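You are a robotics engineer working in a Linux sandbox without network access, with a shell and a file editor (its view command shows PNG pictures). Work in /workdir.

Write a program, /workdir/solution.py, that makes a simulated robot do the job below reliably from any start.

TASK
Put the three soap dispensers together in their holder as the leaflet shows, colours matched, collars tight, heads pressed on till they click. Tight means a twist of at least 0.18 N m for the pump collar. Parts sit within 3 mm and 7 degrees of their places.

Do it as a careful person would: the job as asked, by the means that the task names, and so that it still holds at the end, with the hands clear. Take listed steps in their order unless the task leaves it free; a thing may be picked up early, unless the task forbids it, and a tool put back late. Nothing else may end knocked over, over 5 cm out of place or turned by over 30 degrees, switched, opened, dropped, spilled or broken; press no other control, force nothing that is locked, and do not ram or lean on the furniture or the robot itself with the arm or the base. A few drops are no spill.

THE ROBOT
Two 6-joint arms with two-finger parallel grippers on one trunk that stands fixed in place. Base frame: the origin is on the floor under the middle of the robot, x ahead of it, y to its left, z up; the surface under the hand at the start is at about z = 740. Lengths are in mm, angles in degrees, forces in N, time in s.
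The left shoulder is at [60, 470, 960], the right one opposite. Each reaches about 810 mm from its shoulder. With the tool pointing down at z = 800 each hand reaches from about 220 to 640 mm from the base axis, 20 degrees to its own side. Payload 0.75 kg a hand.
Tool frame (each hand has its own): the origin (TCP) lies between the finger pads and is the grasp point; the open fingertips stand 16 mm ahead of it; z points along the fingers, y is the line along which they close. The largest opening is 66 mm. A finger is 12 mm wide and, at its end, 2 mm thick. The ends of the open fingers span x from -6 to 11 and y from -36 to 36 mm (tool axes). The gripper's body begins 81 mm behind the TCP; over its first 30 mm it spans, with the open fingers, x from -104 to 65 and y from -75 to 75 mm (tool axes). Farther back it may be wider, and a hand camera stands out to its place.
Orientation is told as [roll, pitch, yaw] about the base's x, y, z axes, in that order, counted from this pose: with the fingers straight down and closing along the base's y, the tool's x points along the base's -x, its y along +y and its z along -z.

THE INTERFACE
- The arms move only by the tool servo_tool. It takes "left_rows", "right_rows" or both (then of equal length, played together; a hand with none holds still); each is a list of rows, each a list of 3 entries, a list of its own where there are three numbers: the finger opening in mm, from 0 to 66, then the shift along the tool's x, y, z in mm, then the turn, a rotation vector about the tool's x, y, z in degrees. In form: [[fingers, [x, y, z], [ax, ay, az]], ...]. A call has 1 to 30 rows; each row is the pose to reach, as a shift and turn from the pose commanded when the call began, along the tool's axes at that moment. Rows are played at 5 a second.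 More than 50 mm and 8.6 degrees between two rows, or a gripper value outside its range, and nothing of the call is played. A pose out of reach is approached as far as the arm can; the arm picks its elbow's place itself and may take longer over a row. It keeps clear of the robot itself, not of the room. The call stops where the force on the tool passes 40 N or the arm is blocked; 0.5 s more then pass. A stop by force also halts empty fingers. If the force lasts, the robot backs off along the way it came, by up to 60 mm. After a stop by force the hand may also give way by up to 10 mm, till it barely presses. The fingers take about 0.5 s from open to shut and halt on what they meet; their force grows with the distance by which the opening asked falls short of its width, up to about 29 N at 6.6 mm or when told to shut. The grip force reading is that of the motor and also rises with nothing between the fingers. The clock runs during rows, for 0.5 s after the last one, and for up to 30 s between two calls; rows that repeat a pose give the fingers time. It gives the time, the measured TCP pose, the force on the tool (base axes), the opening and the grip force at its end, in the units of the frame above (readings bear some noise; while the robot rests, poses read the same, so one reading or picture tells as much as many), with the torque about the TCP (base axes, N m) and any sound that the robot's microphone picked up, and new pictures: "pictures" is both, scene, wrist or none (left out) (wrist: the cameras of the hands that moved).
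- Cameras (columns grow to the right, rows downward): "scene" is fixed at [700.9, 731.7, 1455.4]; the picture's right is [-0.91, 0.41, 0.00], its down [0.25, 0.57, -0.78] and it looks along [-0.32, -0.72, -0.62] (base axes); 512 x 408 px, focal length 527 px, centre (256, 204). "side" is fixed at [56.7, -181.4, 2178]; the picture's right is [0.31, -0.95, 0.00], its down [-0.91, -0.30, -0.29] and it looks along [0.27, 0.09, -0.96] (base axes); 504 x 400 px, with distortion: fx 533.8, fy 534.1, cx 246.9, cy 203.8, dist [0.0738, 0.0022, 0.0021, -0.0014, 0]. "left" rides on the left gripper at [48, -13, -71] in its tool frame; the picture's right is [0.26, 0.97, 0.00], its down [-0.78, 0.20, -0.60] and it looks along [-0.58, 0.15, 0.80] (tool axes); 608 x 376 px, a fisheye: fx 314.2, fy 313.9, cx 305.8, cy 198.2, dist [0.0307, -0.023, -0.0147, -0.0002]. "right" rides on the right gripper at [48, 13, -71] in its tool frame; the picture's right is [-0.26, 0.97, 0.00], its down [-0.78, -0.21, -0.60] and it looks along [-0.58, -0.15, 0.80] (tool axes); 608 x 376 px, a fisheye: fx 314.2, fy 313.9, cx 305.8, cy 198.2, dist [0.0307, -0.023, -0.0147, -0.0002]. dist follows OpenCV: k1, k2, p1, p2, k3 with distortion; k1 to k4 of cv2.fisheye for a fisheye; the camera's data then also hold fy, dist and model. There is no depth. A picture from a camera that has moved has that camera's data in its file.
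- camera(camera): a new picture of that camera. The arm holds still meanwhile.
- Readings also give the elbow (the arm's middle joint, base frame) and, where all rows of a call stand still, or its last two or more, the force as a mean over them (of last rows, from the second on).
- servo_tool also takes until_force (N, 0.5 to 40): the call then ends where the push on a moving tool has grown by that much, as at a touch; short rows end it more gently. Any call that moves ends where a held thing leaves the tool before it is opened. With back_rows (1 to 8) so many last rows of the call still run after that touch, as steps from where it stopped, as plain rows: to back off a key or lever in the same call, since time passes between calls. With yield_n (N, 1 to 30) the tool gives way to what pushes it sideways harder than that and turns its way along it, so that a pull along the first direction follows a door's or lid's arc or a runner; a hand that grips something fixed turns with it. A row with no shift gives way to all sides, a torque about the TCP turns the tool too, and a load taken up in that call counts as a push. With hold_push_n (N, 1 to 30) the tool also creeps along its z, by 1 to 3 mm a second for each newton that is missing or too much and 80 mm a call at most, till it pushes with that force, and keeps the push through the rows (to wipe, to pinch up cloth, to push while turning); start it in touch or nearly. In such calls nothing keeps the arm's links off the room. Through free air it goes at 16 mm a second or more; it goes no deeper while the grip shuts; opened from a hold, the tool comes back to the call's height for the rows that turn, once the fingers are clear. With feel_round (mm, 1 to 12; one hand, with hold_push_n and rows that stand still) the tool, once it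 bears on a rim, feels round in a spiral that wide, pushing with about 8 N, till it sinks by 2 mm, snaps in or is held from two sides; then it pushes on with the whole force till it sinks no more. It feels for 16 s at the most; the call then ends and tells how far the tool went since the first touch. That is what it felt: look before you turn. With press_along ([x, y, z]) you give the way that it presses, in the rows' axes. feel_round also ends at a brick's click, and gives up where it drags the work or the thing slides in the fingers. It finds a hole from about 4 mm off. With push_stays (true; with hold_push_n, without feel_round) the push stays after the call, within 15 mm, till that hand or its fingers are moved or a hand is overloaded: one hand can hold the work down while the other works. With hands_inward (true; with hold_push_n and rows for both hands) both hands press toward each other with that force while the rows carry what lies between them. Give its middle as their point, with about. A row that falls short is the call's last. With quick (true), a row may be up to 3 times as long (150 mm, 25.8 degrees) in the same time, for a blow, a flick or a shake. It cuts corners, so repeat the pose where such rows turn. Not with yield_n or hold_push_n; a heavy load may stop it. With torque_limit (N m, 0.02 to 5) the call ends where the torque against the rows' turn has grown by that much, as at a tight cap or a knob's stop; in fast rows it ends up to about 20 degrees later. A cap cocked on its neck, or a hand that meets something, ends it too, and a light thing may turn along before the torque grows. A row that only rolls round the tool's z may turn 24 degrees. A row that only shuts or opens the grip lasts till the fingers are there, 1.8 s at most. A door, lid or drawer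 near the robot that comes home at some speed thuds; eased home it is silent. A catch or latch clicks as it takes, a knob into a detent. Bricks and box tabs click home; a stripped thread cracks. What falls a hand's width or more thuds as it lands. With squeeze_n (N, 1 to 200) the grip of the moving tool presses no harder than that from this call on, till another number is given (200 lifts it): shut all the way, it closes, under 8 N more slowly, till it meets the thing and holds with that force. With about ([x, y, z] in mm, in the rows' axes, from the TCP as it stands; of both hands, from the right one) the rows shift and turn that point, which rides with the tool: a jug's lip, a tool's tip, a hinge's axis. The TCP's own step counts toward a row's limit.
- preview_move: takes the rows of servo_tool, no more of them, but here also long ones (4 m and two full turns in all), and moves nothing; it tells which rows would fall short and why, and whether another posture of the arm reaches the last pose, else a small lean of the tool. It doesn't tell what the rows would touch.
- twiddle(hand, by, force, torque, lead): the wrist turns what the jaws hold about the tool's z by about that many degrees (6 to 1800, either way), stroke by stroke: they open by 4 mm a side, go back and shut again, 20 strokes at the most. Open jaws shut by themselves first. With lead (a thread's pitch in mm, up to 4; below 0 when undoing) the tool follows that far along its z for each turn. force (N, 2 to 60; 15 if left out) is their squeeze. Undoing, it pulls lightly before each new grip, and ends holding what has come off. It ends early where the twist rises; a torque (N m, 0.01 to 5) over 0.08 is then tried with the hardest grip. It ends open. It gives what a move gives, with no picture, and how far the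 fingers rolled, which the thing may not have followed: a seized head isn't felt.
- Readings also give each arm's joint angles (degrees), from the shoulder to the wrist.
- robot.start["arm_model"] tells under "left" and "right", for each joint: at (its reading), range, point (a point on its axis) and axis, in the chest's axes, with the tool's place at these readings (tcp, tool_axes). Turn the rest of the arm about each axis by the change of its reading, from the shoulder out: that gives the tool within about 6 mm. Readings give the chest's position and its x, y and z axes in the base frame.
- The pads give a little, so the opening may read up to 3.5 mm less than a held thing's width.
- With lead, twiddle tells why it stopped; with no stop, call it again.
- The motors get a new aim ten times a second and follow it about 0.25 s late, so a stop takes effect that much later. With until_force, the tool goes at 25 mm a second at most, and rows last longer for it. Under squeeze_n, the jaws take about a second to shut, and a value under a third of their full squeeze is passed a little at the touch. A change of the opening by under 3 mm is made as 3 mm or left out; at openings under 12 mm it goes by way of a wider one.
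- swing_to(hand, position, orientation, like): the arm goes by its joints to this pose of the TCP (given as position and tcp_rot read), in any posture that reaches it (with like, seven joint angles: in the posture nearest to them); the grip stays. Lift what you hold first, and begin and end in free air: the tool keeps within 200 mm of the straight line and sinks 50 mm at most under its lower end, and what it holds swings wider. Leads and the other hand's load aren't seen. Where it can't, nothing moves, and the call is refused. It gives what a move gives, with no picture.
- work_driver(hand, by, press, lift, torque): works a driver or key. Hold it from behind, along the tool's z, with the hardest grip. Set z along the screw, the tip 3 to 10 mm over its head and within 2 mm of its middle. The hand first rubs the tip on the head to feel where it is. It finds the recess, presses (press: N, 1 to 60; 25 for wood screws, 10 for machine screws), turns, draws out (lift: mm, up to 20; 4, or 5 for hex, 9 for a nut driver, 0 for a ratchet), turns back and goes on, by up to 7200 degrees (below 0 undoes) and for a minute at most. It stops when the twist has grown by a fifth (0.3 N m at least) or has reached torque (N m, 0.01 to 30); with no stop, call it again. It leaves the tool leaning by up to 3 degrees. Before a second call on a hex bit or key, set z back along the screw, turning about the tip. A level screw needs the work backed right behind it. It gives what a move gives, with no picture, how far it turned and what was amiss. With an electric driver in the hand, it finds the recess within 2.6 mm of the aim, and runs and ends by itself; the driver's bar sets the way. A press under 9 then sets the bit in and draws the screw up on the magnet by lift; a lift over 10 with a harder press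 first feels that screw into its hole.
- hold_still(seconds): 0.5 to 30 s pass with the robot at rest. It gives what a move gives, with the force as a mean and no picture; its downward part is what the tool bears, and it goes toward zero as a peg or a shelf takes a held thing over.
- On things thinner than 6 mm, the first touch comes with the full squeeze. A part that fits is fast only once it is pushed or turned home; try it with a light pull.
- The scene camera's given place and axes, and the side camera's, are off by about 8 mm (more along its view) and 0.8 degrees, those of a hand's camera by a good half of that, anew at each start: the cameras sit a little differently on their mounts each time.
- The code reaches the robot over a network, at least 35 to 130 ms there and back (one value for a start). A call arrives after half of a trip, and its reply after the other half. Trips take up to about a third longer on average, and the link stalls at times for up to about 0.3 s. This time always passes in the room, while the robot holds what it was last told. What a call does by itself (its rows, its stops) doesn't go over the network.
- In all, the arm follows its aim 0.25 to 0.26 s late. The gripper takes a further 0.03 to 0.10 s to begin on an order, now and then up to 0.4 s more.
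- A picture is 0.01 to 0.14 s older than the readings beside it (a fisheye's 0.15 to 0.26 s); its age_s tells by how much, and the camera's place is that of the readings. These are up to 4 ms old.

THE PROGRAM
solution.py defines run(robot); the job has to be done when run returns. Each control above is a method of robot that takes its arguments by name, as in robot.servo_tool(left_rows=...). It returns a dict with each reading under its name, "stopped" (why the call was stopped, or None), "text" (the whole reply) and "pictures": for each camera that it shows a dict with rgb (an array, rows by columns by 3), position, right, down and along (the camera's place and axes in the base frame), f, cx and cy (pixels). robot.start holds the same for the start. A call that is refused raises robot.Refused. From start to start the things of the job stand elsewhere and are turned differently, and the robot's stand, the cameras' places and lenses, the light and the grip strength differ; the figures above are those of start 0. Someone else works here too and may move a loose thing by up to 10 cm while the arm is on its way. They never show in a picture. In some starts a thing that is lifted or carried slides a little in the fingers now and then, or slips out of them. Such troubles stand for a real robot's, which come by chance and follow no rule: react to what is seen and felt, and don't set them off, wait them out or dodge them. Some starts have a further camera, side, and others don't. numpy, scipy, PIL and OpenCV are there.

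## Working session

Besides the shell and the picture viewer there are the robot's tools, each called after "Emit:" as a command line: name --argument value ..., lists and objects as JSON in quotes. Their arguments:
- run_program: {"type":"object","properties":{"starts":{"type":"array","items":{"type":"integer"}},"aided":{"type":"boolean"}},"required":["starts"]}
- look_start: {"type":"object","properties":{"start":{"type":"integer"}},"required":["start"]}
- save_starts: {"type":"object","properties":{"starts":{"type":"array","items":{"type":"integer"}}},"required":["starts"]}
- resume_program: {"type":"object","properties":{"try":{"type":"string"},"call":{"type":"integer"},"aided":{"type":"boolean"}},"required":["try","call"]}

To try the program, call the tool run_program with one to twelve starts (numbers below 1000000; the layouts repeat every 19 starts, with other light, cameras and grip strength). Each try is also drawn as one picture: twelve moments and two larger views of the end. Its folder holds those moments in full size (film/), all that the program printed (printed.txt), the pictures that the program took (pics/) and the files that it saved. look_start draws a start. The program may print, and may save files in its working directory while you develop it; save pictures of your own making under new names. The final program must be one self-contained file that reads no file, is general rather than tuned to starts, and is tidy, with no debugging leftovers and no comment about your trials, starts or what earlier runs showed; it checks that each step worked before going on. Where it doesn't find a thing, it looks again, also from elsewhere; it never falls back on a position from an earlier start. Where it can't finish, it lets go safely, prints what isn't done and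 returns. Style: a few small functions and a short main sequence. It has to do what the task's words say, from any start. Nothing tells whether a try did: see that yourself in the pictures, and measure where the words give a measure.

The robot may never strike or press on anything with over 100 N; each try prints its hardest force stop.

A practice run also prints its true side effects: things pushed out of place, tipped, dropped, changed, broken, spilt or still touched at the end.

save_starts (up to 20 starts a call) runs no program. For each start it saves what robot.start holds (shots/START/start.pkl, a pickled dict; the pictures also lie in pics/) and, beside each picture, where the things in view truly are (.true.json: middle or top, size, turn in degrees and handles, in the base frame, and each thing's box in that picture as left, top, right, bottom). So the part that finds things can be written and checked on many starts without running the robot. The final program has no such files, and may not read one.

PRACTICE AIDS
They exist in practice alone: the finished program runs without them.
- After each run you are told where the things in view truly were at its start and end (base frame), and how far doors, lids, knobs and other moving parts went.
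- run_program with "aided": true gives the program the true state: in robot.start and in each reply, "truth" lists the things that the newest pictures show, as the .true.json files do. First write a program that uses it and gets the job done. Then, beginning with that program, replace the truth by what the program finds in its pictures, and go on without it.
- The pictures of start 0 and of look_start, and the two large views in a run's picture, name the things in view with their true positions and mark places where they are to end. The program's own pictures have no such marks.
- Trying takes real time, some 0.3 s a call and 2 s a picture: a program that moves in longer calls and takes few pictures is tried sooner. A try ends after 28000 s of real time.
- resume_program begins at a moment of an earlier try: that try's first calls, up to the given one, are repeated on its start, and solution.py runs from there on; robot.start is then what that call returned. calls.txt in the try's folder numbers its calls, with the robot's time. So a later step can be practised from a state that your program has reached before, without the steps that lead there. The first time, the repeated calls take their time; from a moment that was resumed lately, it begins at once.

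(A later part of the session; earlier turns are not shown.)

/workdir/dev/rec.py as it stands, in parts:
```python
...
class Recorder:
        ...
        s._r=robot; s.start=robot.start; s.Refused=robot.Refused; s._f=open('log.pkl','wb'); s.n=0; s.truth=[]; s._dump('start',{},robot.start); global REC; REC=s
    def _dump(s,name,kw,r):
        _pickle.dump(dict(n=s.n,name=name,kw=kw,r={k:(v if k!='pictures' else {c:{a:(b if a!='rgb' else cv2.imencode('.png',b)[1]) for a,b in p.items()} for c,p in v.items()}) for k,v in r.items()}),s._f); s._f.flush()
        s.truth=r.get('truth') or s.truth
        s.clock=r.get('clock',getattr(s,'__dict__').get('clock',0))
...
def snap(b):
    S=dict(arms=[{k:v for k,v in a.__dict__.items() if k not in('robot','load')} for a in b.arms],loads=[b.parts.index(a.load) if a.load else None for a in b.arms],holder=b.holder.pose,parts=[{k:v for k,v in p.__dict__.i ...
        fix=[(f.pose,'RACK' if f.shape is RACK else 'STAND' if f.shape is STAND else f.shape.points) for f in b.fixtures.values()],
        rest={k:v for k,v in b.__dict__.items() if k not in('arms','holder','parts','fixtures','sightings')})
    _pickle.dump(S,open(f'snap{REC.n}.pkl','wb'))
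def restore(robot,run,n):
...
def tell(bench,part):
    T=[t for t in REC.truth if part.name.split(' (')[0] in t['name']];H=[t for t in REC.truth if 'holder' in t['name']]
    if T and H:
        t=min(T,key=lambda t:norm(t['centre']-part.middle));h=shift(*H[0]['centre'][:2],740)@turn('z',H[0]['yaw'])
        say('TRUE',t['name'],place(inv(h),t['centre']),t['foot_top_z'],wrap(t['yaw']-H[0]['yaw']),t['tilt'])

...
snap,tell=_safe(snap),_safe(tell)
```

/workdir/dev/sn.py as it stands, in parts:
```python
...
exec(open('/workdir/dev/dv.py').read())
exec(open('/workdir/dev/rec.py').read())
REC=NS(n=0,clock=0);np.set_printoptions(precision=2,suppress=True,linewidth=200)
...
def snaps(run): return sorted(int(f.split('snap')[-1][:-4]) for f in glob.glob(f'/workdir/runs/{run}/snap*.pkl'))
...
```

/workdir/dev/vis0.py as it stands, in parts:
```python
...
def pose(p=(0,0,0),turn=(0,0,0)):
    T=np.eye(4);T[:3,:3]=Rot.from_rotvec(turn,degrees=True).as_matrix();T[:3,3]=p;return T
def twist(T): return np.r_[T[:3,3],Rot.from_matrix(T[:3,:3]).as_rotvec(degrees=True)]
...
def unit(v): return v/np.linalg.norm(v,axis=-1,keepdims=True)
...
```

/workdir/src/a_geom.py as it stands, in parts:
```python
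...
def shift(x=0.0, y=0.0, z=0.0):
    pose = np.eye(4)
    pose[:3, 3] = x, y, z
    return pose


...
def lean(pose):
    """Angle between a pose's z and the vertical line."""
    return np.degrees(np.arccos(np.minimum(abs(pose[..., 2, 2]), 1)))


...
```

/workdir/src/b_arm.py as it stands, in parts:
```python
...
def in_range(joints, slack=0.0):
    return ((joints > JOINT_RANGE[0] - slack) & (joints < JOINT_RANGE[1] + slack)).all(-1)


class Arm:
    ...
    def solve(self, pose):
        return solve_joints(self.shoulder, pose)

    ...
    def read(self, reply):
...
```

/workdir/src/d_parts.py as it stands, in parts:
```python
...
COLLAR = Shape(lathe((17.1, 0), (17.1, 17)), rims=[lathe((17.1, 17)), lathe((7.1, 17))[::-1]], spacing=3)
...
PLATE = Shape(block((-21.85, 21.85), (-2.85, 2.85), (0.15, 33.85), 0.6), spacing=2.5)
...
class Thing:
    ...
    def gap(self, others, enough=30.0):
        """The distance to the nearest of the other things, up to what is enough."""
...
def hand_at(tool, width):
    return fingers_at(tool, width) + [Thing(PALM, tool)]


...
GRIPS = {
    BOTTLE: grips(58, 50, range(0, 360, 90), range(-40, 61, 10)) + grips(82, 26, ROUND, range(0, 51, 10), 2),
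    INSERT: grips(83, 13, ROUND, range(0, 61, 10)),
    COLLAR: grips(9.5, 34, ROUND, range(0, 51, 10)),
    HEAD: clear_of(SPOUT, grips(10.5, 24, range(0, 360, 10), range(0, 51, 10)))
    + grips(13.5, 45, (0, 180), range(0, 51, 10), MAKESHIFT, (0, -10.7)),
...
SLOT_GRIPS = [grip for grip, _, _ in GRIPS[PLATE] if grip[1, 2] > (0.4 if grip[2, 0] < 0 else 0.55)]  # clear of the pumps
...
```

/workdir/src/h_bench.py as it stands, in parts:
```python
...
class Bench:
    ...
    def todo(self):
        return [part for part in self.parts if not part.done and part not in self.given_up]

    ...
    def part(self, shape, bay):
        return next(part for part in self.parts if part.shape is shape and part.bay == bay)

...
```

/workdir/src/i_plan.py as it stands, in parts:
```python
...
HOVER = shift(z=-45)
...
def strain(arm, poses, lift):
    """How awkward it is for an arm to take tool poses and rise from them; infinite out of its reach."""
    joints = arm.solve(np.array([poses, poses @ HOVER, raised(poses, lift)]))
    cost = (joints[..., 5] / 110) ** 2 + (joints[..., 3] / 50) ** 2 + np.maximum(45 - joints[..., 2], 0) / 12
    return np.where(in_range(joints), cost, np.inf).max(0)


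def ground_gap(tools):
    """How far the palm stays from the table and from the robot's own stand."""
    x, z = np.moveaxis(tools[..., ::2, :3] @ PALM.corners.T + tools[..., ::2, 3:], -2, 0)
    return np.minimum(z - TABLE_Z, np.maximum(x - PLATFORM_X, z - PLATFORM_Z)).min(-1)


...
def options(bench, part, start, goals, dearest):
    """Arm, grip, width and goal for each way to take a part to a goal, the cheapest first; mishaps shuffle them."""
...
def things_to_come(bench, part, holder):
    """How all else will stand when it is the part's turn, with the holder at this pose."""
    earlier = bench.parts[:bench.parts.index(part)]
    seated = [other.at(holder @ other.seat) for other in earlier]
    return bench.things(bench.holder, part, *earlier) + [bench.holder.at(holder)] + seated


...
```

View /workdir/runs/023_start13/film.png

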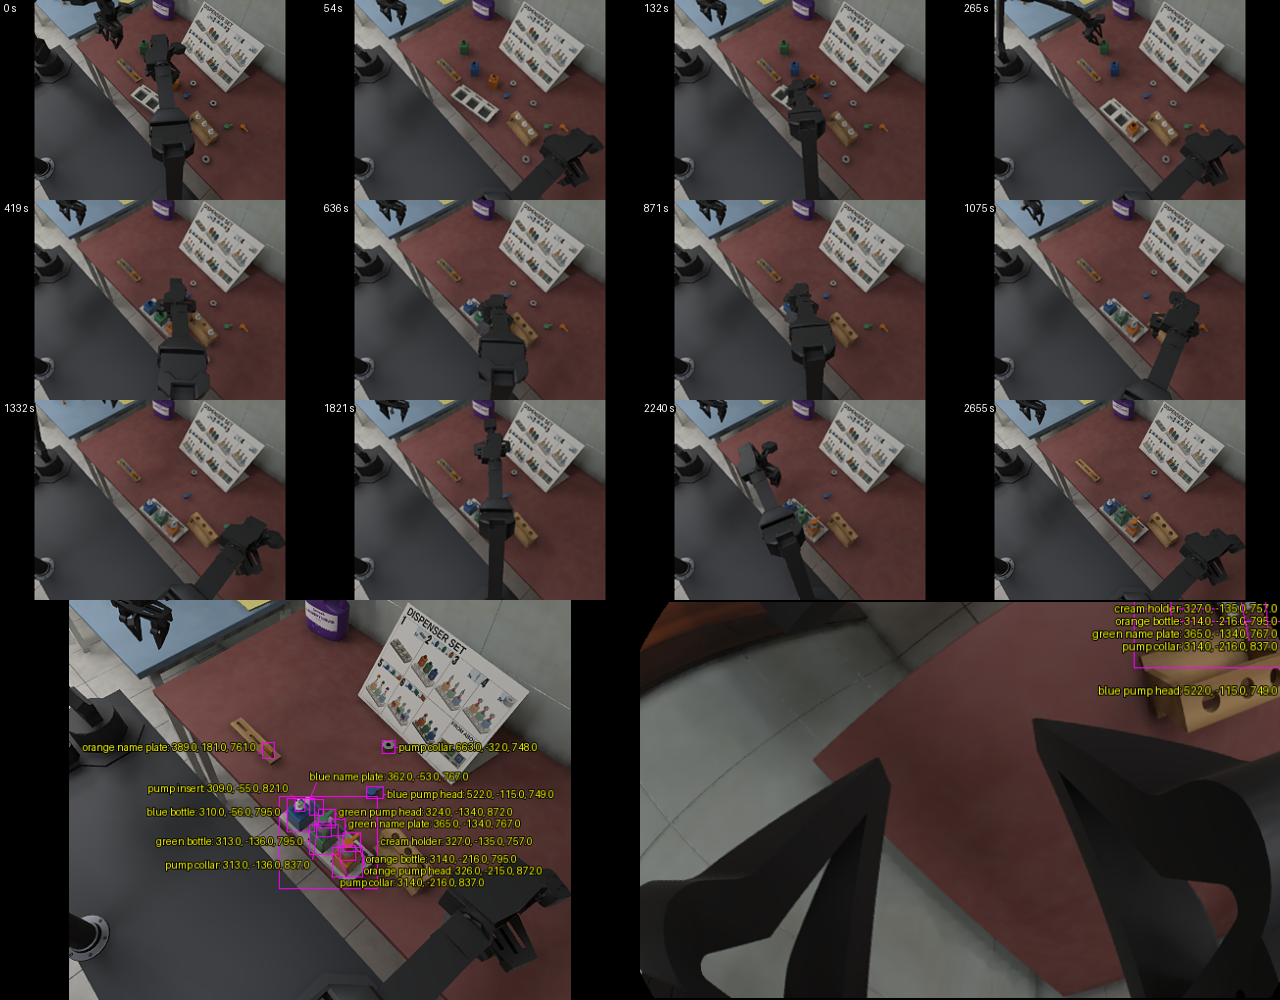

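```bash
cd /workdir && python - <<'E'
s=open('/workdir/dev/rec.py').read()
s=s.replace("    def _dump(s,name,kw,r):\n","    def _dump(s,name,kw,r):\n        if s._f.tell()>30e6: s._f=open(f'log{s.n:05d}.pkl','wb')\n")
open('/workdir/dev/rec.py','w').write(s)
E
cat dev/lg.py; cat > /tmp/a.py <<'E'
exec(open('/workdir/dev/sn.py').read())
run='023_start13';S=snaps(run);print(S)
B=restore(None,run,655);p=B.part(COLLAR,'blue');print(twist(p.pose),[a.shoulder for a in B.arms])
print(len(options(B,p,p.pose,[p.pose],np.inf)))
a=B.arms[0];G=np.array([g[0] for g in GRIPS[COLLAR]]);u=unit((p.pose[:3,3]-a.shoulder)*[1,1,0])
for d in range(0,40,4):
    P=shift(*-d*u)@p.pose;s=strain(a,P@G,73);J=a.solve(P@G);ok=in_range(J);print(d,norm((P[:3,3]-a.shoulder)[:2]).round(),np.isfinite(s).sum(),ok.sum(),np.isfinite(J).all(1).sum(),J[np.nanargmin(np.nan_to_num(J[:,1],nan=999))],ground_gap(P@G)[ok].max(initial=-9))
B=restore(None,run,S[-4]);p=B.todo[0];print(p.name,twist(p.pose),twist(B.holder.pose),[twist(f.pose) for f in B.fixtures.values()])
th=things_to_come(B,p,B.holder.pose);seat=B.holder.pose@p.seat
for g in SLOT_GRIPS:
    T=seat@g;print(round(lean(g)),g[2,0]<0,[round(float(strain(a,T,40)),1) for a in B.arms],round(ground_gap(T)),[(t.name or len(t.shape.points),round(c,1)) for t in th if (c:=min(x.gap([t],12) for P in (T,T@HOVER) for x in hand_at(P,57)))<4])
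E
python /tmp/a.py
```

```text
import pickle, numpy as np
np.set_printoptions(linewidth=220,suppress=True,precision=2)
def load(d):
    out=[]
    with open(d+'/log.pkl','rb') as f:
        while True:
            try: out.append(pickle.load(f))
            except EOFError: return out
[83, 126, 168, 205, 255, 307, 351, 461, 572, 615, 655, 695, 735, 777, 817, 865, 915, 955, 997, 1037, 1077, 1117, 1157, 1301]
[659.03 -39.33 740.51   0.     0.01  -0.68] [array([  60.1, -469.9,  959.9]), array([ 60.1, 470.1, 959.9])]
0
0 738.0 0 0 4 [ 37.46  70.81  41.82 -19.76  18.69  24.05] -9.0
4 734.0 0 0 6 [ 37.47  69.51  44.54 -21.32  17.36  25.7 ] -9.0
8 730.0 0 0 6 [ 37.48  68.32  47.07 -23.02  16.14  27.48] -9.0
12 726.0 0 0 7 [ 37.5   67.2   49.43 -24.86  15.    29.4 ] -9.0
16 722.0 0 0 9 [ 37.51  66.15  51.66 -26.89  13.95  31.49] -9.0
20 718.0 0 0 9 [ 37.52  65.15  53.78 -29.12  12.96  33.8 ] -9.0
24 714.0 1 1 10 [ 37.54  64.21  55.8  -31.61  12.04  36.36] 11.517845050714982
28 710.0 4 4 10 [ 37.55  63.3   57.74 -34.39  11.18  39.2 ] 28.953208236684986
32 706.0 4 4 13 [ 37.56  62.44  59.6  -37.51  10.38  42.38] 28.953208236684986
36 702.0 5 5 14 [ 37.58  61.6   61.4  -41.01   9.64  45.95] 28.958355841414118Traceback (most recent call last):
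  File "/tmp/a.py", line 8, in <module>
    B=restore(None,run,S[-4]);p=B.todo[0];print(p.name,twist(p.pose),twist(B.holder.pose),[twist(f.pose) for f in B.fixtures.values()])
  File "<string>", line 23, in restore
EOFError: Ran out of input
```

```bash
cd /workdir && cat > dev/lg.py <<'E'
import pickle, glob, numpy as np
np.set_printoptions(linewidth=220,suppress=True,precision=2)
def load(d):
    out=[]
    for n in sorted(glob.glob(d+'/log*.pkl')):
        with open(n,'rb') as f:
            while True:
                try: out.append(pickle.load(f))
                except EOFError: break
    return out
E
sed -i "s/'fixtures','sightings')/'fixtures','sightings','given_up')/" dev/rec.py; cat > /tmp/a.py <<'E'
exec(open('/workdir/dev/sn.py').read())
run='023_start13'
B=restore(None,run,655);p=B.part(PLATE,'orange');print(p.name,twist(p.pose),twist(B.holder.pose),[twist(f.pose) for f in B.fixtures.values()])
th=things_to_come(B,p,B.holder.pose);seat=B.holder.pose@p.seat
for g in SLOT_GRIPS:
    T=seat@g;print(round(lean(g)),g[2,0]<0,[round(float(strain(a,T,40)),1) for a in B.arms],round(ground_gap(T)),[(t.name or len(t.shape.points),round(c,1)) for t in th if (c:=min(x.gap([t],12) for P in (T,T@HOVER) for x in hand_at(P,57)))<4])
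E
python /tmp/a.py; grep -h " slide " runs/023*/out.txt | sed -E 's/ +/ /g; s/740\. -?0\.[0-9]? -?0\.[0-9]?//g' | cut -c1-150
```

```text
name plate (orange) [390.92 170.5  745.23   0.07   0.1   87.03] [ 322.14 -138.91  740.      0.      0.     91.02] [array([ 422.24, -306.45,  740.  ,   -0.  ,   -0.  ,  -98.87]), array([394.47, 236.42, 740.  ,   0.  ,   0.  ,  87.25]), array([0., 0., 0., 0., 0., 0.])]
25 True [2.0, inf] 81 [(284, np.float64(-5.4))]
30 True [2.1, inf] 73 [(284, np.float64(-9.1))]
35 True [2.1, inf] 64 [(284, np.float64(-14.0))]
40 True [2.2, inf] 56 [(284, np.float64(-18.5))]
45 True [2.2, inf] 47 [(284, np.float64(-20.4))]
50 True [2.2, inf] 38 [(284, np.float64(-21.0))]
50 False [0.2, inf] 11 [(284, np.float64(-20.4))]
45 False [0.2, inf] 23 [(284, np.float64(-19.6))]
40 False [0.2, inf] 36 [(284, np.float64(-15.8))]
35 False [0.2, inf] 48 [(284, np.float64(-10.9))]
[41 104] slide [ 500.7 -121.9  78.4] [370. -80.  170.] ['pump head (orange)', 'pump head (green)'] 4
[138 312] slide [565.9 -82.5  77.5] [370. -80.  170.] ['bottle (green)'] 4
[41 102] slide [456.8 -47.3  -92. ] [370. -80.  170.] ['bottle (orange)', 'bottle (blue)', 'collar (blue)'] 4
[143 288] slide [369.8 -85.3 739.1 -0.2 0.2 165.3] [370. -80.  170.] [] 4
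[41 101] slide [ 510.6 85.5  -111.4] [ 355. 40.  -130.] [] 4
[63 152] slide [ 359.8 38.7  -130.5] [ 355. -120.  -90.] ['collar (orange)', 'collar (blue)', 'pump head (orange)', 'pump head (green)'] 4
[41 104] slide [352.6 -37.2  98. ] [325. -40.  90.] [] 3
[64 159] slide [328. -42.7 740.2 -0.1 0.2 88.3] [ 325. -140.  90.] [] 3
[41 103] slide [436.4 71.7  173.5] [370. -40.  90.] ['bottle (blue)', 'collar (orange)', 'pump head (green)'] 3
[138 277] slide [376.5 -39.1  88.4] [ 340. -160.  90.] ['collar (orange)', 'pump head (orange)'] 3
[208 408] slide [ 338.6 -155.4 740.5 0. 0.1 90.9] [ 338.6 -155.4 740.5 0. 0.1 90.9] [] 3
[41 105] slide [418.9 -75.1  -54.9] [ 415. -180.  -160.] ['collar (green)', 'pump head (green)'] 3
[119 237] slide [ 408.8 -168.9 740.4 0.1 -0.1 -171.2] [ 430. -200.  -160.] [] 3
[41 102] slide [491.8 -96.9  121.7] [370. -80.  170.] ['pump head (orange)', 'pump head (green)'] 4
[41 102] slide [410.8 -67.9  -92.2] [370. -80.  170.] ['collar (orange)', 'pump head (orange)', 'pump head (blue)'] 4
[41 102] slide [ 500.2 -61.5  -172.7] [ 400. -180.  -130.] ['collar (orange)', 'collar (green)', 'pump head (green)', 'pump head (blue)'] 3
[249 490] slide [ 400.8 -178.3  -131.9] [ 400.8 -178.3  -131.9] [] 3
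[41 102] slide [ 349.4 -101.4  -78.9] [ 370. -120.  -80.] [] 4
[41 104] slide [ 409.9 -134.2  -105. ] [ 370. -120.  -90.] [] 4
[41 103] slide [455.9 -14.4  -87.6] [325. -40.  90.] ['collar (orange)', 'collar (blue)', 'pump head (orange)', 'pump head (green)'] 4
[173 332] slide [337.3 -37.5  98.6] [295. -40.  90.] [] 4
```

```bash
cd /workdir; wc -l src/*.py dev/rec.py; cat src/a_geom.py src/b_arm.py
```

```text
  103 src/a_geom.py
  197 src/b_arm.py
   69 src/c_shape.py
  100 src/d_parts.py
  171 src/e_view.py
   42 src/f_calib.py
   65 src/g_find.py
  161 src/h_bench.py
  195 src/i_plan.py
  248 src/j_skill.py
  112 src/k_main.py
   42 dev/rec.py
 1505 total
"""Put three soap dispensers together in their holder.

The arms calibrate themselves against the holder, find every part by fitting its shape to the
hand cameras' pictures, and follow the leaflet: bottles, inserts, collars, heads, name plates.
Lengths are in mm, angles in degrees, poses are 4 x 4 matrices in the base frame.
"""
import copy
import functools
import itertools

import cv2
import numpy as np
from numpy.linalg import inv, norm
from scipy import ndimage
from scipy.optimize import least_squares
from scipy.spatial import ConvexHull
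from scipy.spatial.transform import Rotation

TABLE_Z = 740.0
TABLE_MIDDLE, TABLE_HALF = np.array([520, 0]), np.array([310, 700])
TABLE_COLOUR = np.array([100, 64, 63], np.float32)
PLATFORM_X, PLATFORM_Z = 185.0, 836.0  # front edge of the stand that bears the arms
UP = np.array([0.0, 0.0, 1.0])


class Trouble(RuntimeError):
    """A step did not work."""


def altered(original, **changes):
    changed = copy.copy(original)
    vars(changed).update(changes)
    return changed


# ---------------------------------------------------------------- geometry

def shift(x=0.0, y=0.0, z=0.0):
    pose = np.eye(4)
    pose[:3, 3] = x, y, z
    return pose


def turn(axis, degrees):
    """The turn about 'x', 'y' or 'z', for one angle or an array of them."""
    angle = np.radians(degrees)
    i, j = {"x": (1, 2), "y": (2, 0), "z": (0, 1)}[axis]
    pose = np.tile(np.eye(4), np.shape(angle) + (1, 1))
    pose[..., i, i] = pose[..., j, j] = np.cos(angle)
    pose[..., j, i], pose[..., i, j] = np.sin(angle), -np.sin(angle)
    return pose


def from_twist(numbers):
    pose = shift(*numbers[:3])
    pose[:3, :3] = cv2.Rodrigues(np.radians(numbers[3:]))[0]
    return pose


def twist(pose):
    """Shift and rotation vector of a pose."""
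    rotation = Rotation.from_matrix(pose[..., :3, :3]).as_rotvec(degrees=True)
    return np.concatenate([pose[..., :3, 3], rotation], -1)


def place(pose, points):
    return np.asarray(points) @ pose[:3, :3].T + pose[:3, 3]


def unit(vectors):
    return vectors / (norm(vectors, axis=-1, keepdims=True) + 1e-12)


def wrap(degrees, period=360.0):
    return (degrees + period / 2) % period - period / 2


def heading(vector):
    return np.degrees(np.arctan2(vector[..., 1], vector[..., 0]))


def lean(pose):
    """Angle between a pose's z and the vertical line."""
    return np.degrees(np.arccos(np.minimum(abs(pose[..., 2, 2]), 1)))


def raised(pose, height):
    return shift(z=height) @ pose


def erect(pose):
    return shift(*pose[:3, 3]) @ turn("z", heading(pose[:3, 0]))


def flat(pose):
    return raised(erect(pose), TABLE_Z - pose[2, 3])


def spun(pose, step, period=360):
    """A pose turned about the vertical in steps."""
    return turn("z", np.arange(0, period, step)) @ pose


# ---------------------------------------------------------------- arms

JOINT_AXES = "zyyzyz"
LINKS = np.array([[0, 0, 0], [59.55, 0, 300], [0, 0, 300], [0, 0, 0], [0, 0, 0], [0, 0, 199.8]])
JOINT_RANGE = np.array([[-120, -35, 29, -80, 18, -168], [120, 68, 155, 80, 121, 168]])
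STIFFNESS = np.array([75, 265, 240, 50, 140, 50]) * 1000 * np.pi / 180  # N mm per degree
FRICTION = np.array([0.35, 0.7, 0.4, 0.12, 0.05, 0.3])  # how far the joints trail their aims
STEERING = np.array([0.3, 0, 0, 1, 1, 0])  # the joints that answer best to small changes
ROLL = np.eye(6)[5]
DOWN = turn("y", 180)
OPEN = 66.0


def link_frames(shoulder, joints):
    frame, frames = shift(*shoulder), []
    for k, axis in enumerate(JOINT_AXES):
        frame = frame @ turn(axis, joints[..., k]) @ shift(*LINKS[k])
        frames.append(frame)
    return frames


def solve_joints(shoulder, pose):
    """Joint angles for one tool pose or many, elbow up; NaN where it is out of reach."""
    wrist = pose[..., :3, 3] - LINKS[5, 2] * pose[..., :3, 2] - shoulder
    span, upper, fore = norm(wrist, axis=-1), norm(LINKS[1]), LINKS[2, 2]
    crank = np.arctan2(LINKS[1, 0], LINKS[1, 2])
    with np.errstate(invalid="ignore"):
        elbow = np.arccos((span ** 2 - upper ** 2 - fore ** 2) / (2 * upper * fore)) + crank
        rise = np.arccos((span ** 2 + upper ** 2 - fore ** 2) / (2 * upper * span)) + crank
    lift = np.arccos(wrist[..., 2] / span) - rise
    forearm = turn("z", heading(wrist)) @ turn("y", np.degrees(lift + elbow))
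    hand = np.swapaxes(forearm, -1, -2) @ pose
    bend = np.arccos(np.clip(hand[..., 2, 2], -1, 1))
    roll = np.arctan2(hand[..., 2, 1], -hand[..., 2, 0])
    return np.stack([heading(wrist), np.degrees(lift), np.degrees(elbow),
                     heading(hand[..., :, 2]), np.degrees(bend), np.degrees(roll)], -1)


def sag(joints):
    """How far the joints give under the arm's own weight."""
    upper, fore = np.sin(np.radians([joints[..., 1:2] + 11, joints[..., 1:2] + joints[..., 2:3]]))
    return upper * [0, 1, 0, 0, 0, 0] + fore * [0, 0.5, 0.67, 0, 0, 0]


def in_range(joints, slack=0.0):
    return ((joints > JOINT_RANGE[0] - slack) & (joints < JOINT_RANGE[1] + slack)).all(-1)


class Arm:
    """One arm, moved in true poses: joint offsets, friction and softness are allowed for."""

    def __init__(self, robot, side):
        self.robot, self.side = robot, side
        start = robot.start
        self.shoulder = np.add(start["chest position"], start["arm_model"][side]["point"][1])
        self.offsets = np.zeros(6)
        self.opening, self.load, self.grip, self.clicked = OPEN, None, None, False
        self.gains = np.ones(3, np.float32)
        self.read(start)
        self.rest()
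        self.eye = self.nominal_eye = inv(self.reading) @ camera_pose(start["pictures"][side])

    def forward(self, joints):
        return link_frames(self.shoulder, joints)[-1]

    def solve(self, pose):
        return solve_joints(self.shoulder, pose)

    @property
    def joints(self):
        return self.motors + self.offsets

    @property
    def aim(self):
        return self.motor_aim + self.offsets

    @property
    def pose(self):
        return self.forward(self.joints)

    def carried(self, tool):
        return [self.load.at(tool @ inv(self.grip))] if self.load else []

    def read(self, reply):
        roll, pitch, yaw = reply[f"{self.side}_tcp_rot"]
        self.reading = (shift(*reply[f"{self.side}_position"])
                        @ turn("z", yaw) @ turn("y", pitch) @ turn("x", roll) @ DOWN)
        self.motors = self.solve(self.reading)
        self.width = reply[f"{self.side}_gripper_width"]
        self.force = np.array(reply[f"{self.side}_wrist_force"])
        self.torque = np.array(reply[f"{self.side}_torque"])
        self.clicked |= any(sound in str(reply.get("heard")) for sound in ("snap", "click"))
        return reply

    def rest(self):
        """Take it that the arm aims at where it stands, as it does after a stop."""
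        self.motor_aim, self.lead = self.motors, np.zeros(6)

    def levers(self, joints, tip=np.eye(4)):
        """How far a point of the tool shifts for a radian of each joint."""
        frames = link_frames(self.shoulder, joints)
        pivots = [shift(*self.shoulder)] + frames[:-1]
        return np.array([np.cross(pivot[:3, "xyz".index(axis)], (frames[-1] @ tip - pivot)[:3, 3])
                         for pivot, axis in zip(pivots, JOINT_AXES)])

    def give(self, joints, force):
        """How far beyond these angles the motors must aim for the tool to push with a force."""
        return self.levers(joints) @ force / STIFFNESS

    def send(self, steps, **options):
        rows = [[self.opening, step[:3], step[3:]] for step in steps.tolist()]
        try:
            return self.read(self.robot.servo_tool(**{f"{self.side}_rows": rows}, **options))
        except self.robot.Refused as refusal:
            raise Trouble(f"the {self.side} arm refused a move: {refusal}") from refusal

    def play(self, aims):
        """Aim at these joint angles, row by row."""
        if np.isnan(aims).any():
            raise Trouble(f"out of the {self.side} arm's reach")
        for first in range(0, len(aims), 30):
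            motors = np.array([self.aim, *aims[first:first + 30]]) - self.offsets
            poses = self.forward(motors - sag(motors))
            reply = self.send(twist(inv(poses[0]) @ poses[1:]))
            self.motor_aim = motors[-1]
            if reply["stopped"] or "out of reach" in reply["text"]:
                self.rest()
                raise Trouble(f"the {self.side} arm stopped: {reply['stopped'] or 'out of reach'}")

    def line(self, start, goal, speed):
        """Joint angles, one set a row, that take the tool straight to the goal and ease it in."""
        first, last = self.solve(start), self.solve(goal)
        if np.isnan(first + last).any():
            raise Trouble(f"out of the {self.side} arm's reach")
        for count in itertools.count(3):
            share = np.linspace(0, 1, count + 1)[:, None]
            share = share ** 2 * (3 - 2 * share)
            swung = first + share * (last - first)
            poses = self.forward(swung)
            poses[:, :3, 3] = start[:3, 3] + share * (goal - start)[:3, 3]
            path = self.solve(poses) if in_range(self.solve(poses), 8).all() else swung
            steps = twist(inv(self.forward(path[:-1])) @ self.forward(path[1:]))
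            if norm(steps[:, :3], axis=1).max() < speed / 5 and norm(steps[:, 3:], axis=1).max() < 7:
                return path

    def move(self, *goals, speed=190.0):
        """Go through poses in free air, leading each joint by its friction, and learn from where it ends."""
        legs = [self.line(start, goal, speed)[1:] for start, goal in zip((self.pose,) + goals, goals)
                if not np.allclose(start, goal)]
        path, aims = np.concatenate([[self.joints]] + legs), [self.joints + self.lead]
        for before, joints in zip(path, path[1:]):
            change = np.clip(2 * (joints - before), -0.7 * FRICTION, 0.7 * FRICTION)
            self.lead = np.clip(self.lead + change, -FRICTION, FRICTION)
            aims.append(joints + self.lead)
        self.play(aims + 2 * aims[-1:])
        self.motor_aim = self.motor_aim + 0.25 * np.clip(self.joints - path[-1], -1.5, 1.5)

    def glide(self, goal, way=-UP, steer=0.5, patience=0):
        """Creep along a way to the goal, steering onto its line by the wrist, unless something holds the tool up."""
        tip, lag = inv(self.grip) if self.load else PAD, 0.0
        for _ in range(60):
            error = ((goal - self.pose) @ tip)[:3, 3]
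            ahead = error @ way
            patience -= ahead < 0.8
            say("    g", ahead, error - ahead * way, lag, self.force)
            if lag > 6 or ahead < 0.8 and (patience < 0 or norm(error - ahead * way) < 0.6):
                if steer: say("   glided", 0, ahead, norm(error - ahead * way), lag)
                return
            pace = np.clip(ahead / 4, 1.5, 5) * (ahead >= 0.8)
            levers = STEERING[:, None] * self.levers(self.joints, tip) @ (np.eye(3) - np.outer(way, way))
            swerve = STEERING * (levers @ np.linalg.solve(levers.T @ levers + 1600 * np.eye(3), error))
            aim = self.solve(shift(*pace * way) @ self.forward(self.aim)) + steer * np.degrees(swerve)
            self.play([(self.aim + 3 * aim) / 4, aim])
            advance = ahead - ((goal - self.pose) @ tip)[:3, 3] @ way
            lag = max(0, lag + pace - 2 * advance)

    def fingers(self, opening):
        self.opening, self.clicked = float(min(opening, OPEN)), False
        self.send(np.zeros((3, 6)))

    def look(self):
        return View(self, self.send(np.zeros((1, 6)), pictures="wrist")["pictures"][self.side])

    def lookout(self, bearing, reach, tilt, roll):
        """A pose high over the table; the bearing counts toward the other arm."""
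        inward = 1 if self.side == "right" else -1
        return (shift(*self.shoulder[:2], TABLE_Z + 260) @ turn("z", inward * bearing) @ shift(reach)
                @ turn("y", -tilt) @ turn("x", inward * roll / 3) @ turn("z", inward * roll) @ DOWN)


def camera_pose(picture):
    pose = shift(*picture["position"])
    axes = np.column_stack([picture["right"], picture["down"], picture["along"]])
    pose[:3, :3] = Rotation.from_matrix(axes).as_matrix()
    return pose
```

```bash
cd /workdir; cat src/c_shape.py src/d_parts.py src/e_view.py
```

```text
# ---------------------------------------------------------------- shapes

def block(xs, ys, zs, bevel=0.0):
    corners = np.array(list(itertools.product(xs, ys, zs)), float)
    inward = np.sign(corners.mean(0) - corners) * bevel
    return np.concatenate([corners + inward * (1 - axis) for axis in np.eye(3)])


def lathe(*profile):
    """The corners of a round solid, from pairs of radius and height."""
    return np.concatenate([turn("z", np.arange(0, 360, 15))[:, :3, :3] @ [r, 0, z] for r, z in profile])


def rectangle(x0, x1, y0, y1, z):
    return np.array([[x0, y0, z], [x1, y0, z], [x1, y1, z], [x0, y1, z]], float)


def edge_marks(start, end, outward, face, other_face, spacing):
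    count = int(np.ceil(norm(end - start) / spacing))
    return [[start + (end - start) * (k + 0.5) / count, unit(end - start), outward, face, other_face]
            for k in range(count)]


class Shape:
    """Convex solids, with marks along their edges.

    A mark holds a point, the edge's direction, the way out of the solid and the two faces' normals.
    A shape with rims is known in pictures by these outlines of its top faces, any other by its silhouette.
    """

    def __init__(self, *solids, rims=(), spacing=4.0):
        self.solids, marks, rim_marks = [], [], []
        for corners in solids:
            hull = ConvexHull(corners)
            self.solids.append(np.unique(hull.equations.round(5), axis=0))
            for one, neighbours in enumerate(hull.neighbors):
                for other in neighbours[neighbours > one]:
                    faces = hull.equations[[one, other], :3]
                    if faces[0] @ faces[1] < 0.9999:
                        ends = corners[np.intersect1d(hull.simplices[one], hull.simplices[other])]
                        marks += edge_marks(*ends, faces.sum(0), *faces, spacing)
        for rim in rims:
            for start, end in zip(rim, np.roll(rim, -1, 0)):
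                rim_marks += edge_marks(start, end, np.cross(end - start, UP), UP, 0 * UP, spacing)
        self.corners = np.unique(np.concatenate(solids), axis=0)
        self.points = np.concatenate([np.array(marks)[:, 0], self.corners])
        self.marks, self.rimmed = np.array(rim_marks or marks), bool(rims)
        self.middle = (self.points.min(0) + self.points.max(0)) / 2
        self.radius = norm(self.points - self.middle, axis=1).max()

    def above(self, level):
        """The same shape, known in pictures only by its marks above a level."""
        return altered(self, marks=self.marks[self.marks[:, 0, 2] >= level])

    def distance(self, points):
        return np.min([(planes[:, :3] @ points.T + planes[:, 3:]).max(0) for planes in self.solids], 0)

    def hides(self, eye, points, margin):
        """Which points lie behind the solids, grown by the margin, as seen from the eye."""
        hidden, rays = np.zeros(len(points), bool), points - eye
        near = norm(np.cross(unit(rays), self.middle - eye), axis=1) < self.radius + margin + 1
        for planes in self.solids if near.any() else []:
            slope = planes[:, :3] @ rays[near].T + 1e-9
            share = (margin - planes[:, 3] - planes[:, :3] @ eye)[:, None] / slope
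            enters = np.where(slope < 0, share, 0).max(0, initial=0)
            hidden[near] |= enters < np.where(slope > 0, share, 1).min(0, initial=1)
        return hidden


# ---------------------------------------------------------------- the parts and the hands

POCKETS = {"orange": -80, "green": 0, "blue": 80}
HOLDER = Shape(
    block((-125, 125), (-22, 50), (0, 34)), block((-125, 125), (-50, 50), (0, 22)),
    rims=[rectangle(-125, 125, -22, 50, 34), rectangle(-125, 125, -50, -21, 22)]
    + [rectangle(x - 26.75, x + 26.75, -13, 40.5, 34)[::-1] for x in POCKETS.values()]
    + [rectangle(x - 23.15, x + 23.15, -42.2, -34.2, 22)[::-1] for x in POCKETS.values()], spacing=7)
BOTTLE = Shape(block((-24.8, 24.8), (-24.8, 24.8), (0, 72), 2.3), lathe((13, 70), (13, 89.7)))
INSERT = Shape(lathe((2.4, 0), (2.4, 35)), lathe((2.4, 31), (7.7, 42.5), (7.7, 71)),
               lathe((12.7, 70.5), (12.7, 72)), lathe((6.5, 71), (6.5, 85.3)), lathe((3.3, 85), (3.3, 101.7)))
COLLAR = Shape(lathe((17.1, 0), (17.1, 17)), rims=[lathe((17.1, 17)), lathe((7.1, 17))[::-1]], spacing=3)
SPOUT = block((-4.2, 4.2), (-33.3, 0), (11.4, 18), 0.8)
HEAD = Shape(lathe((11.9, 0), (11.9, 17.7), (10.4, 19.2)), SPOUT, spacing=2.5)
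PLATE = Shape(block((-21.85, 21.85), (-2.85, 2.85), (0.15, 33.85), 0.6), spacing=2.5)
RACK = Shape(block((-73, 73), (-21, 21), (0, 81)), block((-79, 79), (-38, 38), (0, 7)), spacing=8)
STAND = Shape(block((-99, 99), (-20, 20), (0, 14)), spacing=8)
PERIODS = {HOLDER: 360, BOTTLE: 90, INSERT: 15, COLLAR: 15, HEAD: 360, PLATE: 180}  # of their symmetry

WEDGE = np.concatenate([rectangle(-1.6, 8.4, -0.1, 1.7, 15.6), rectangle(-30.4, 24.4, 8, 37.1, -65)])
KNUCKLE = block((0, 34), (-2, 33), (-70, -44), 5)
FINGERS = {side: Shape(WEDGE * [1, side, 1], KNUCKLE * [1, side, 1]) for side in (1, -1)}
PALM = Shape(block((-18, 22), (-76, 76), (-86, -60)), block((-28, 36), (-38, 38), (-220, -80)),
             block((-109, 0), (-24, 24), (-132, -82)), block((30, 66), (-25, 25), (-92, -68)), spacing=8)
FINGERTIPS = Shape(*[(WEDGE + [0, OPEN / 2, 0]) * [1, side, 1] for side in (1, -1)], spacing=2).above(-32)


class Thing:
    def __init__(self, shape, pose=None, colour=None, name=None):
        self.shape, self.pose, self.colour, self.name = shape, pose, colour, name

    @property
    def middle(self):
        return place(self.pose, self.shape.middle)

    def at(self, pose):
        return Thing(self.shape, pose, self.colour, self.name)

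    def gap(self, others, enough=30.0):
        """The distance to the nearest of the other things, up to what is enough."""
        for other in others:
            if norm(self.middle - other.middle) < self.shape.radius + other.shape.radius + enough:
                between = inv(other.pose) @ self.pose
                enough = min(enough, other.shape.distance(place(between, self.shape.points)).min(),
                             self.shape.distance(place(inv(between), other.shape.points)).min())
        return enough


PLATFORM = Thing(Shape(block((0, PLATFORM_X), (-620, 620), (TABLE_Z, PLATFORM_Z)), spacing=20), np.eye(4))


def fingers_at(tool, width):
    return [Thing(shape, tool @ shift(y=side * width / 2)) for side, shape in FINGERS.items()]


def hand_at(tool, width):
    return fingers_at(tool, width) + [Thing(PALM, tool)]


PAD = shift(2.5, 0, 10)  # where the fingers bear on a part


def grips(height, width, yaws, tilts, cost=0.0, spot=(0, 0)):
    """Ways to hold a part: the tool's pose in its frame, the width between the fingers and a cost."""
    return [(shift(*spot, height) @ turn("z", yaw) @ turn("y", -tilt) @ DOWN @ inv(PAD), width, cost + (tilt / 25) ** 2)
            for yaw in yaws for tilt in tilts]


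def clear_of(solid, holds):
    thing = Thing(Shape(solid), np.eye(4))
    return [hold for hold in holds if thing.gap(fingers_at(*hold[:2])) > -0.5]


STRAIGHT = 0.1  # a grip that costs less than this is from straight above
MAKESHIFT = 8.0  # a grip that costs this much will move a part, but not fit it
ROUND = range(0, 360, 15)
GRIPS = {
    BOTTLE: grips(58, 50, range(0, 360, 90), range(-40, 61, 10)) + grips(82, 26, ROUND, range(0, 51, 10), 2),
    INSERT: grips(83, 13, ROUND, range(0, 61, 10)),
    COLLAR: grips(9.5, 34, ROUND, range(0, 51, 10)),
    HEAD: clear_of(SPOUT, grips(10.5, 24, range(0, 360, 10), range(0, 51, 10)))
    + grips(13.5, 45, (0, 180), range(0, 51, 10), MAKESHIFT, (0, -10.7)),
    PLATE: grips(27, 44, (90, 270), range(-50, 51, 5)),
    HOLDER: [hold for x in (-40, 40) for hold in grips(21, 26.5, (90, 270), range(-30, 31, 10), 0, (x, 14))],
}
SLOT_GRIPS = [grip for grip, _, _ in GRIPS[PLATE] if grip[1, 2] > (0.4 if grip[2, 0] < 0 else 0.55)]  # clear of the pumps
SEATS = {BOTTLE: (13.75, 10), INSERT: (13.75, 30), COLLAR: (13.75, 88), HEAD: (13.75, 122), PLATE: (-38.2, 10)}
DEPTHS = {BOTTLE: 24, INSERT: 71, COLLAR: 45, HEAD: 11, PLATE: 12}  # of the straight way into the seat
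# Heights over its seat at which a part meets the rim, may be let go, and comes to rest by its own weight.
ENTRIES = {BOTTLE: (24, 12, 0), INSERT: (62, 8, 0), COLLAR: (14, 17, 9), HEAD: (10, 11.5, 8), PLATE: (12, 6, 0)}
NAMES = {BOTTLE: "bottle", INSERT: "pump insert", COLLAR: "collar", HEAD: "pump head", PLATE: "name plate"}


class Part(Thing):
    def __init__(self, shape, bay):
        super().__init__(shape, None, "white" if shape in (INSERT, COLLAR) else bay, f"{NAMES[shape]} ({bay})")
        self.bay, self.seat = bay, shift(POCKETS[bay], *SEATS[shape])
        self.done, self.mishaps = False, 0


# ---------------------------------------------------------------- pictures

TONES = {
    "orange": lambda r, g, b: 0.6 * r + 0.2 * g - 1.2 * b,
    "green": lambda r, g, b: 1.4 * g - 0.8 * (r + b),
    "blue": lambda r, g, b: 0.8 * b - r,
    "white": lambda r, g, b: np.minimum(np.minimum(r, g), b),
    "black": lambda r, g, b: -np.maximum(np.maximum(r, g), b),
}
HUES = {  # ranges of log(red / green), log(green / blue) and brightness
    "orange": ((0.33, 0.52, 50), (2, 3, 999)),
    "green": ((-2, 0.07, 25), (-0.08, 2, 999)),
    "blue": ((-2, -2, 25), (-0.12, -0.22, 999)),
    "white": ((-0.17, -0.15, 58), (0.14, 0.19, 999)),
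    "table": ((0.24, -0.1, 30), (0.6, 0.13, 180)),
}
EDGE_STEP = 3.5


class View:
    """A hand camera's picture, with the arm's state at the time."""

    def __init__(self, arm, picture):
        self.arm, self.motors = arm, arm.motors
        self.in_hand = fingers_at(np.eye(4), arm.width) + arm.carried(np.eye(4))
        self.rgb = cv2.GaussianBlur(picture["rgb"].astype(np.float32), (0, 0), 0.8)
        self.focal = np.array([picture["f"], picture["fy"]])
        self.centre = np.array([picture["cx"], picture["cy"]]) - 0.5
        self.angles = np.linspace(0, 1.2, 240)
        self.radii = self.angles * np.polyval([*picture["dist"][3::-1], 1], self.angles ** 2)
        self.rgb *= self.white_balance()

    def white_balance(self):
        """Gains that give the table its known colour."""
        warm, yellow = self.hues()
        table = (warm > 0.27) & (warm < 0.6) & (abs(yellow - 0.05) < 0.15)
        if table.mean() > 0.15:
            self.arm.gains = TABLE_COLOUR / np.median(self.rgb[table], axis=0)
        return self.arm.gains

    def hues(self):
        r, g, b = np.log(self.rgb + 8).transpose(2, 0, 1)
        return r - g, g - b

    def mask(self, colour):
        return cv2.inRange(np.dstack([*self.hues(), self.rgb.max(2)]), *HUES[colour])

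    @functools.cache
    def blobs(self, colour):
        """The outlines, in pixels, of the patches of a colour."""
        mask = cv2.morphologyEx(self.mask(colour), cv2.MORPH_OPEN, np.ones((3, 3)))
        outlines = cv2.findContours(mask, cv2.RETR_EXTERNAL, cv2.CHAIN_APPROX_SIMPLE)[0]
        return [outline[:, 0] for outline in outlines if cv2.contourArea(outline) > 60]

    @property
    def tool(self):
        return self.arm.forward(self.motors + self.arm.offsets)

    @property
    def pose(self):
        return self.tool @ self.arm.eye

    def pixels(self, points):
        """Where points, given in the camera's frame, lie in the picture."""
        angle = np.arctan2(norm(points[..., :2], axis=-1), points[..., 2])
        radius = np.interp(angle, self.angles, self.radii)[..., None]
        return unit(points[..., :2]) * radius * self.focal + self.centre

    def rays(self, pixels):
        flat = (pixels - self.centre) / self.focal
        angle = np.interp(norm(flat, axis=-1), self.radii, self.angles)[..., None]
        return np.concatenate([unit(flat) * np.sin(angle), np.cos(angle)], -1)

    def frames(self, points):
        """Which points, given in the camera's frame, fall inside the picture."""
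        pixels, size = self.pixels(points), np.array(self.rgb.shape[1::-1])
        return ((pixels > 4) & (pixels < size - 5)).all(-1) & (unit(points)[..., 2] > 0.52)

    def shows(self, points, things):
        """Which points, given in the camera's frame, are in the picture and behind no finger or thing."""
        shown, camera, tool = self.frames(points), self.pose, self.tool
        for thing in things + [thing.at(tool @ thing.pose) for thing in self.in_hand]:
            local = inv(thing.pose) @ camera
            shown &= ~thing.shape.hides(local[:3, 3], place(local, points), 0.7)
        return shown

    def outline(self, shape, pose, things):
        """The marks of a shape that show as edges: their points, and the outward normals in the camera's frame."""
        seen = inv(self.pose) @ pose
        eye = inv(seen)[:3, 3]
        facing = np.einsum("mfi,mi->mf", shape.marks[:, 3:], eye - shape.marks[:, 0]) > 0
        points, along, outward = shape.marks[facing[:, 0] != facing[:, 1], :3].transpose(1, 0, 2)
        normals = unit(np.cross(points - eye, along))
        normals *= np.sign((normals * outward).sum(1, keepdims=True))
        probes = points + 0.2 * UP if shape.rimmed else eye + 3 * (points + 0.6 * normals - eye)
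        shown = ~shape.hides(eye, probes, 0) & self.shows(place(seen, points), things)
        return points[shown], normals[shown] @ seen[:3, :3].T

    def edges(self, colour, points, normals, reach):
        """How many pixels outward from each point the colour ends; NaN where no such edge is near."""
        steps = np.arange(-reach - 1, reach + 1.1, 0.5)
        rays = unit(points)[:, None] + normals[:, None] * steps[:, None] / self.focal[0]
        rgb = cv2.remap(self.rgb, self.pixels(rays).astype(np.float32), None, cv2.INTER_LINEAR,
                        borderMode=cv2.BORDER_REPLICATE)
        tone = TONES[colour](*rgb.transpose(2, 0, 1))
        fall, steps = tone[:, :-2] - tone[:, 2:], steps[2:-2]
        before, here, after = fall[:, :-2], fall[:, 1:-1], fall[:, 2:]
        peaks = (here >= before) & (here > after) & (here > EDGE_STEP)
        merit = peaks * np.minimum(here, 5 * EDGE_STEP) * np.exp(-(steps / reach) ** 2)
        exact = steps + 0.25 * (before - after) / np.minimum(before - 2 * here + after, -1e-6)
        return np.where(peaks.any(1), exact[np.arange(len(points)), merit.argmax(1)], np.nan)


def fit(thing, views, others, frame, spread, reaches=(14, 10, 6, 4, 2.5, 2.5)):
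    """Move a pose until the thing's outline lies on the pictures' edges.

    The spread tells how far it may be off, as shifts and turns in the given frame.
    Returns the pose and the share of the outline that lies on edges, which is low if little of it shows.
    """
    change, pose, misses = np.zeros(6), thing.pose, np.zeros(0)
    for reach in reaches:
        slopes, misses = [np.zeros((0, 6))], [np.zeros(0)]
        for view in views:
            points, normals = view.outline(thing.shape, pose, others)
            if len(points):
                seen = place(inv(view.pose) @ pose, points)
                misses.append(view.edges(thing.colour, seen, normals, reach))
                normals = normals @ (inv(frame) @ view.pose)[:3, :3].T
                lever = np.radians(np.cross(place(inv(frame) @ pose, points) - change[:3], normals))
                slopes.append(np.hstack([normals, lever]) * view.focal[0] / norm(seen, axis=1)[:, None])
        slopes, misses = np.concatenate(slopes), np.concatenate(misses)
        found, step, prior = ~np.isnan(misses), np.zeros(6), np.diag(reach / np.square(spread))
        for _ in range(6):
            weights = 1 / (1 + ((misses - slopes @ step)[found] / (reach / 4)) ** 2)
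            weighted = slopes[found].T * weights
            step = np.linalg.solve(weighted @ slopes[found] + prior, weighted @ misses[found] - prior @ change)
        change, misses = change + step, misses - slopes @ step
        pose = frame @ from_twist(change) @ inv(frame) @ thing.pose
    return pose, (abs(misses) < 1.5).sum() / max(len(misses), 20)


def extents(pixels):
    """Widths of a set of pixels in six directions, and its centre."""
    along = pixels @ turn("z", np.arange(0, 180, 30))[:, :2, 0].T
    return np.ptp(along, axis=-2), (along.min(-2) + along.max(-2))[..., [0, 3]] / 2


def guesses(thing, view, rests):
    """Poses at which a thing would cover a patch of its colour, each with how badly the sizes differ."""
    camera = view.pose

    def spot(pixel, height):
        ray = view.rays(pixel) @ camera[:3, :3].T
        return camera[:3, 3] + ray * (height - camera[2, 3]) / np.minimum(ray[..., 2:], -0.01)

    marks = thing.shape.marks[::3, 0]
    height = rests[:, 2:3] @ np.append(marks.mean(0), 1)
    for blob in view.blobs(thing.colour):
        widths, centre = extents(blob)
        target = spot(centre, height)
        if not (abs(target[:, :2] - TABLE_MIDDLE) < TABLE_HALF).all():
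            continue
        poses = rests.copy()
        poses[:, :2, 3] = (target - poses[:, :3, :3] @ marks.mean(0))[:, :2]
        seen = inv(camera) @ poses
        sizes, centres = extents(view.pixels(marks @ seen[:, :3, :3].transpose(0, 2, 1) + seen[:, None, :3, 3]))
        poses[:, :3, 3] += target - spot(centres, height)
        errors = (abs(sizes - widths).mean(1) + 2) / widths.mean()
        yield from [(errors[k], poses[k], view) for k in np.argsort(errors)[:4] if errors[k] < 0.45]
```

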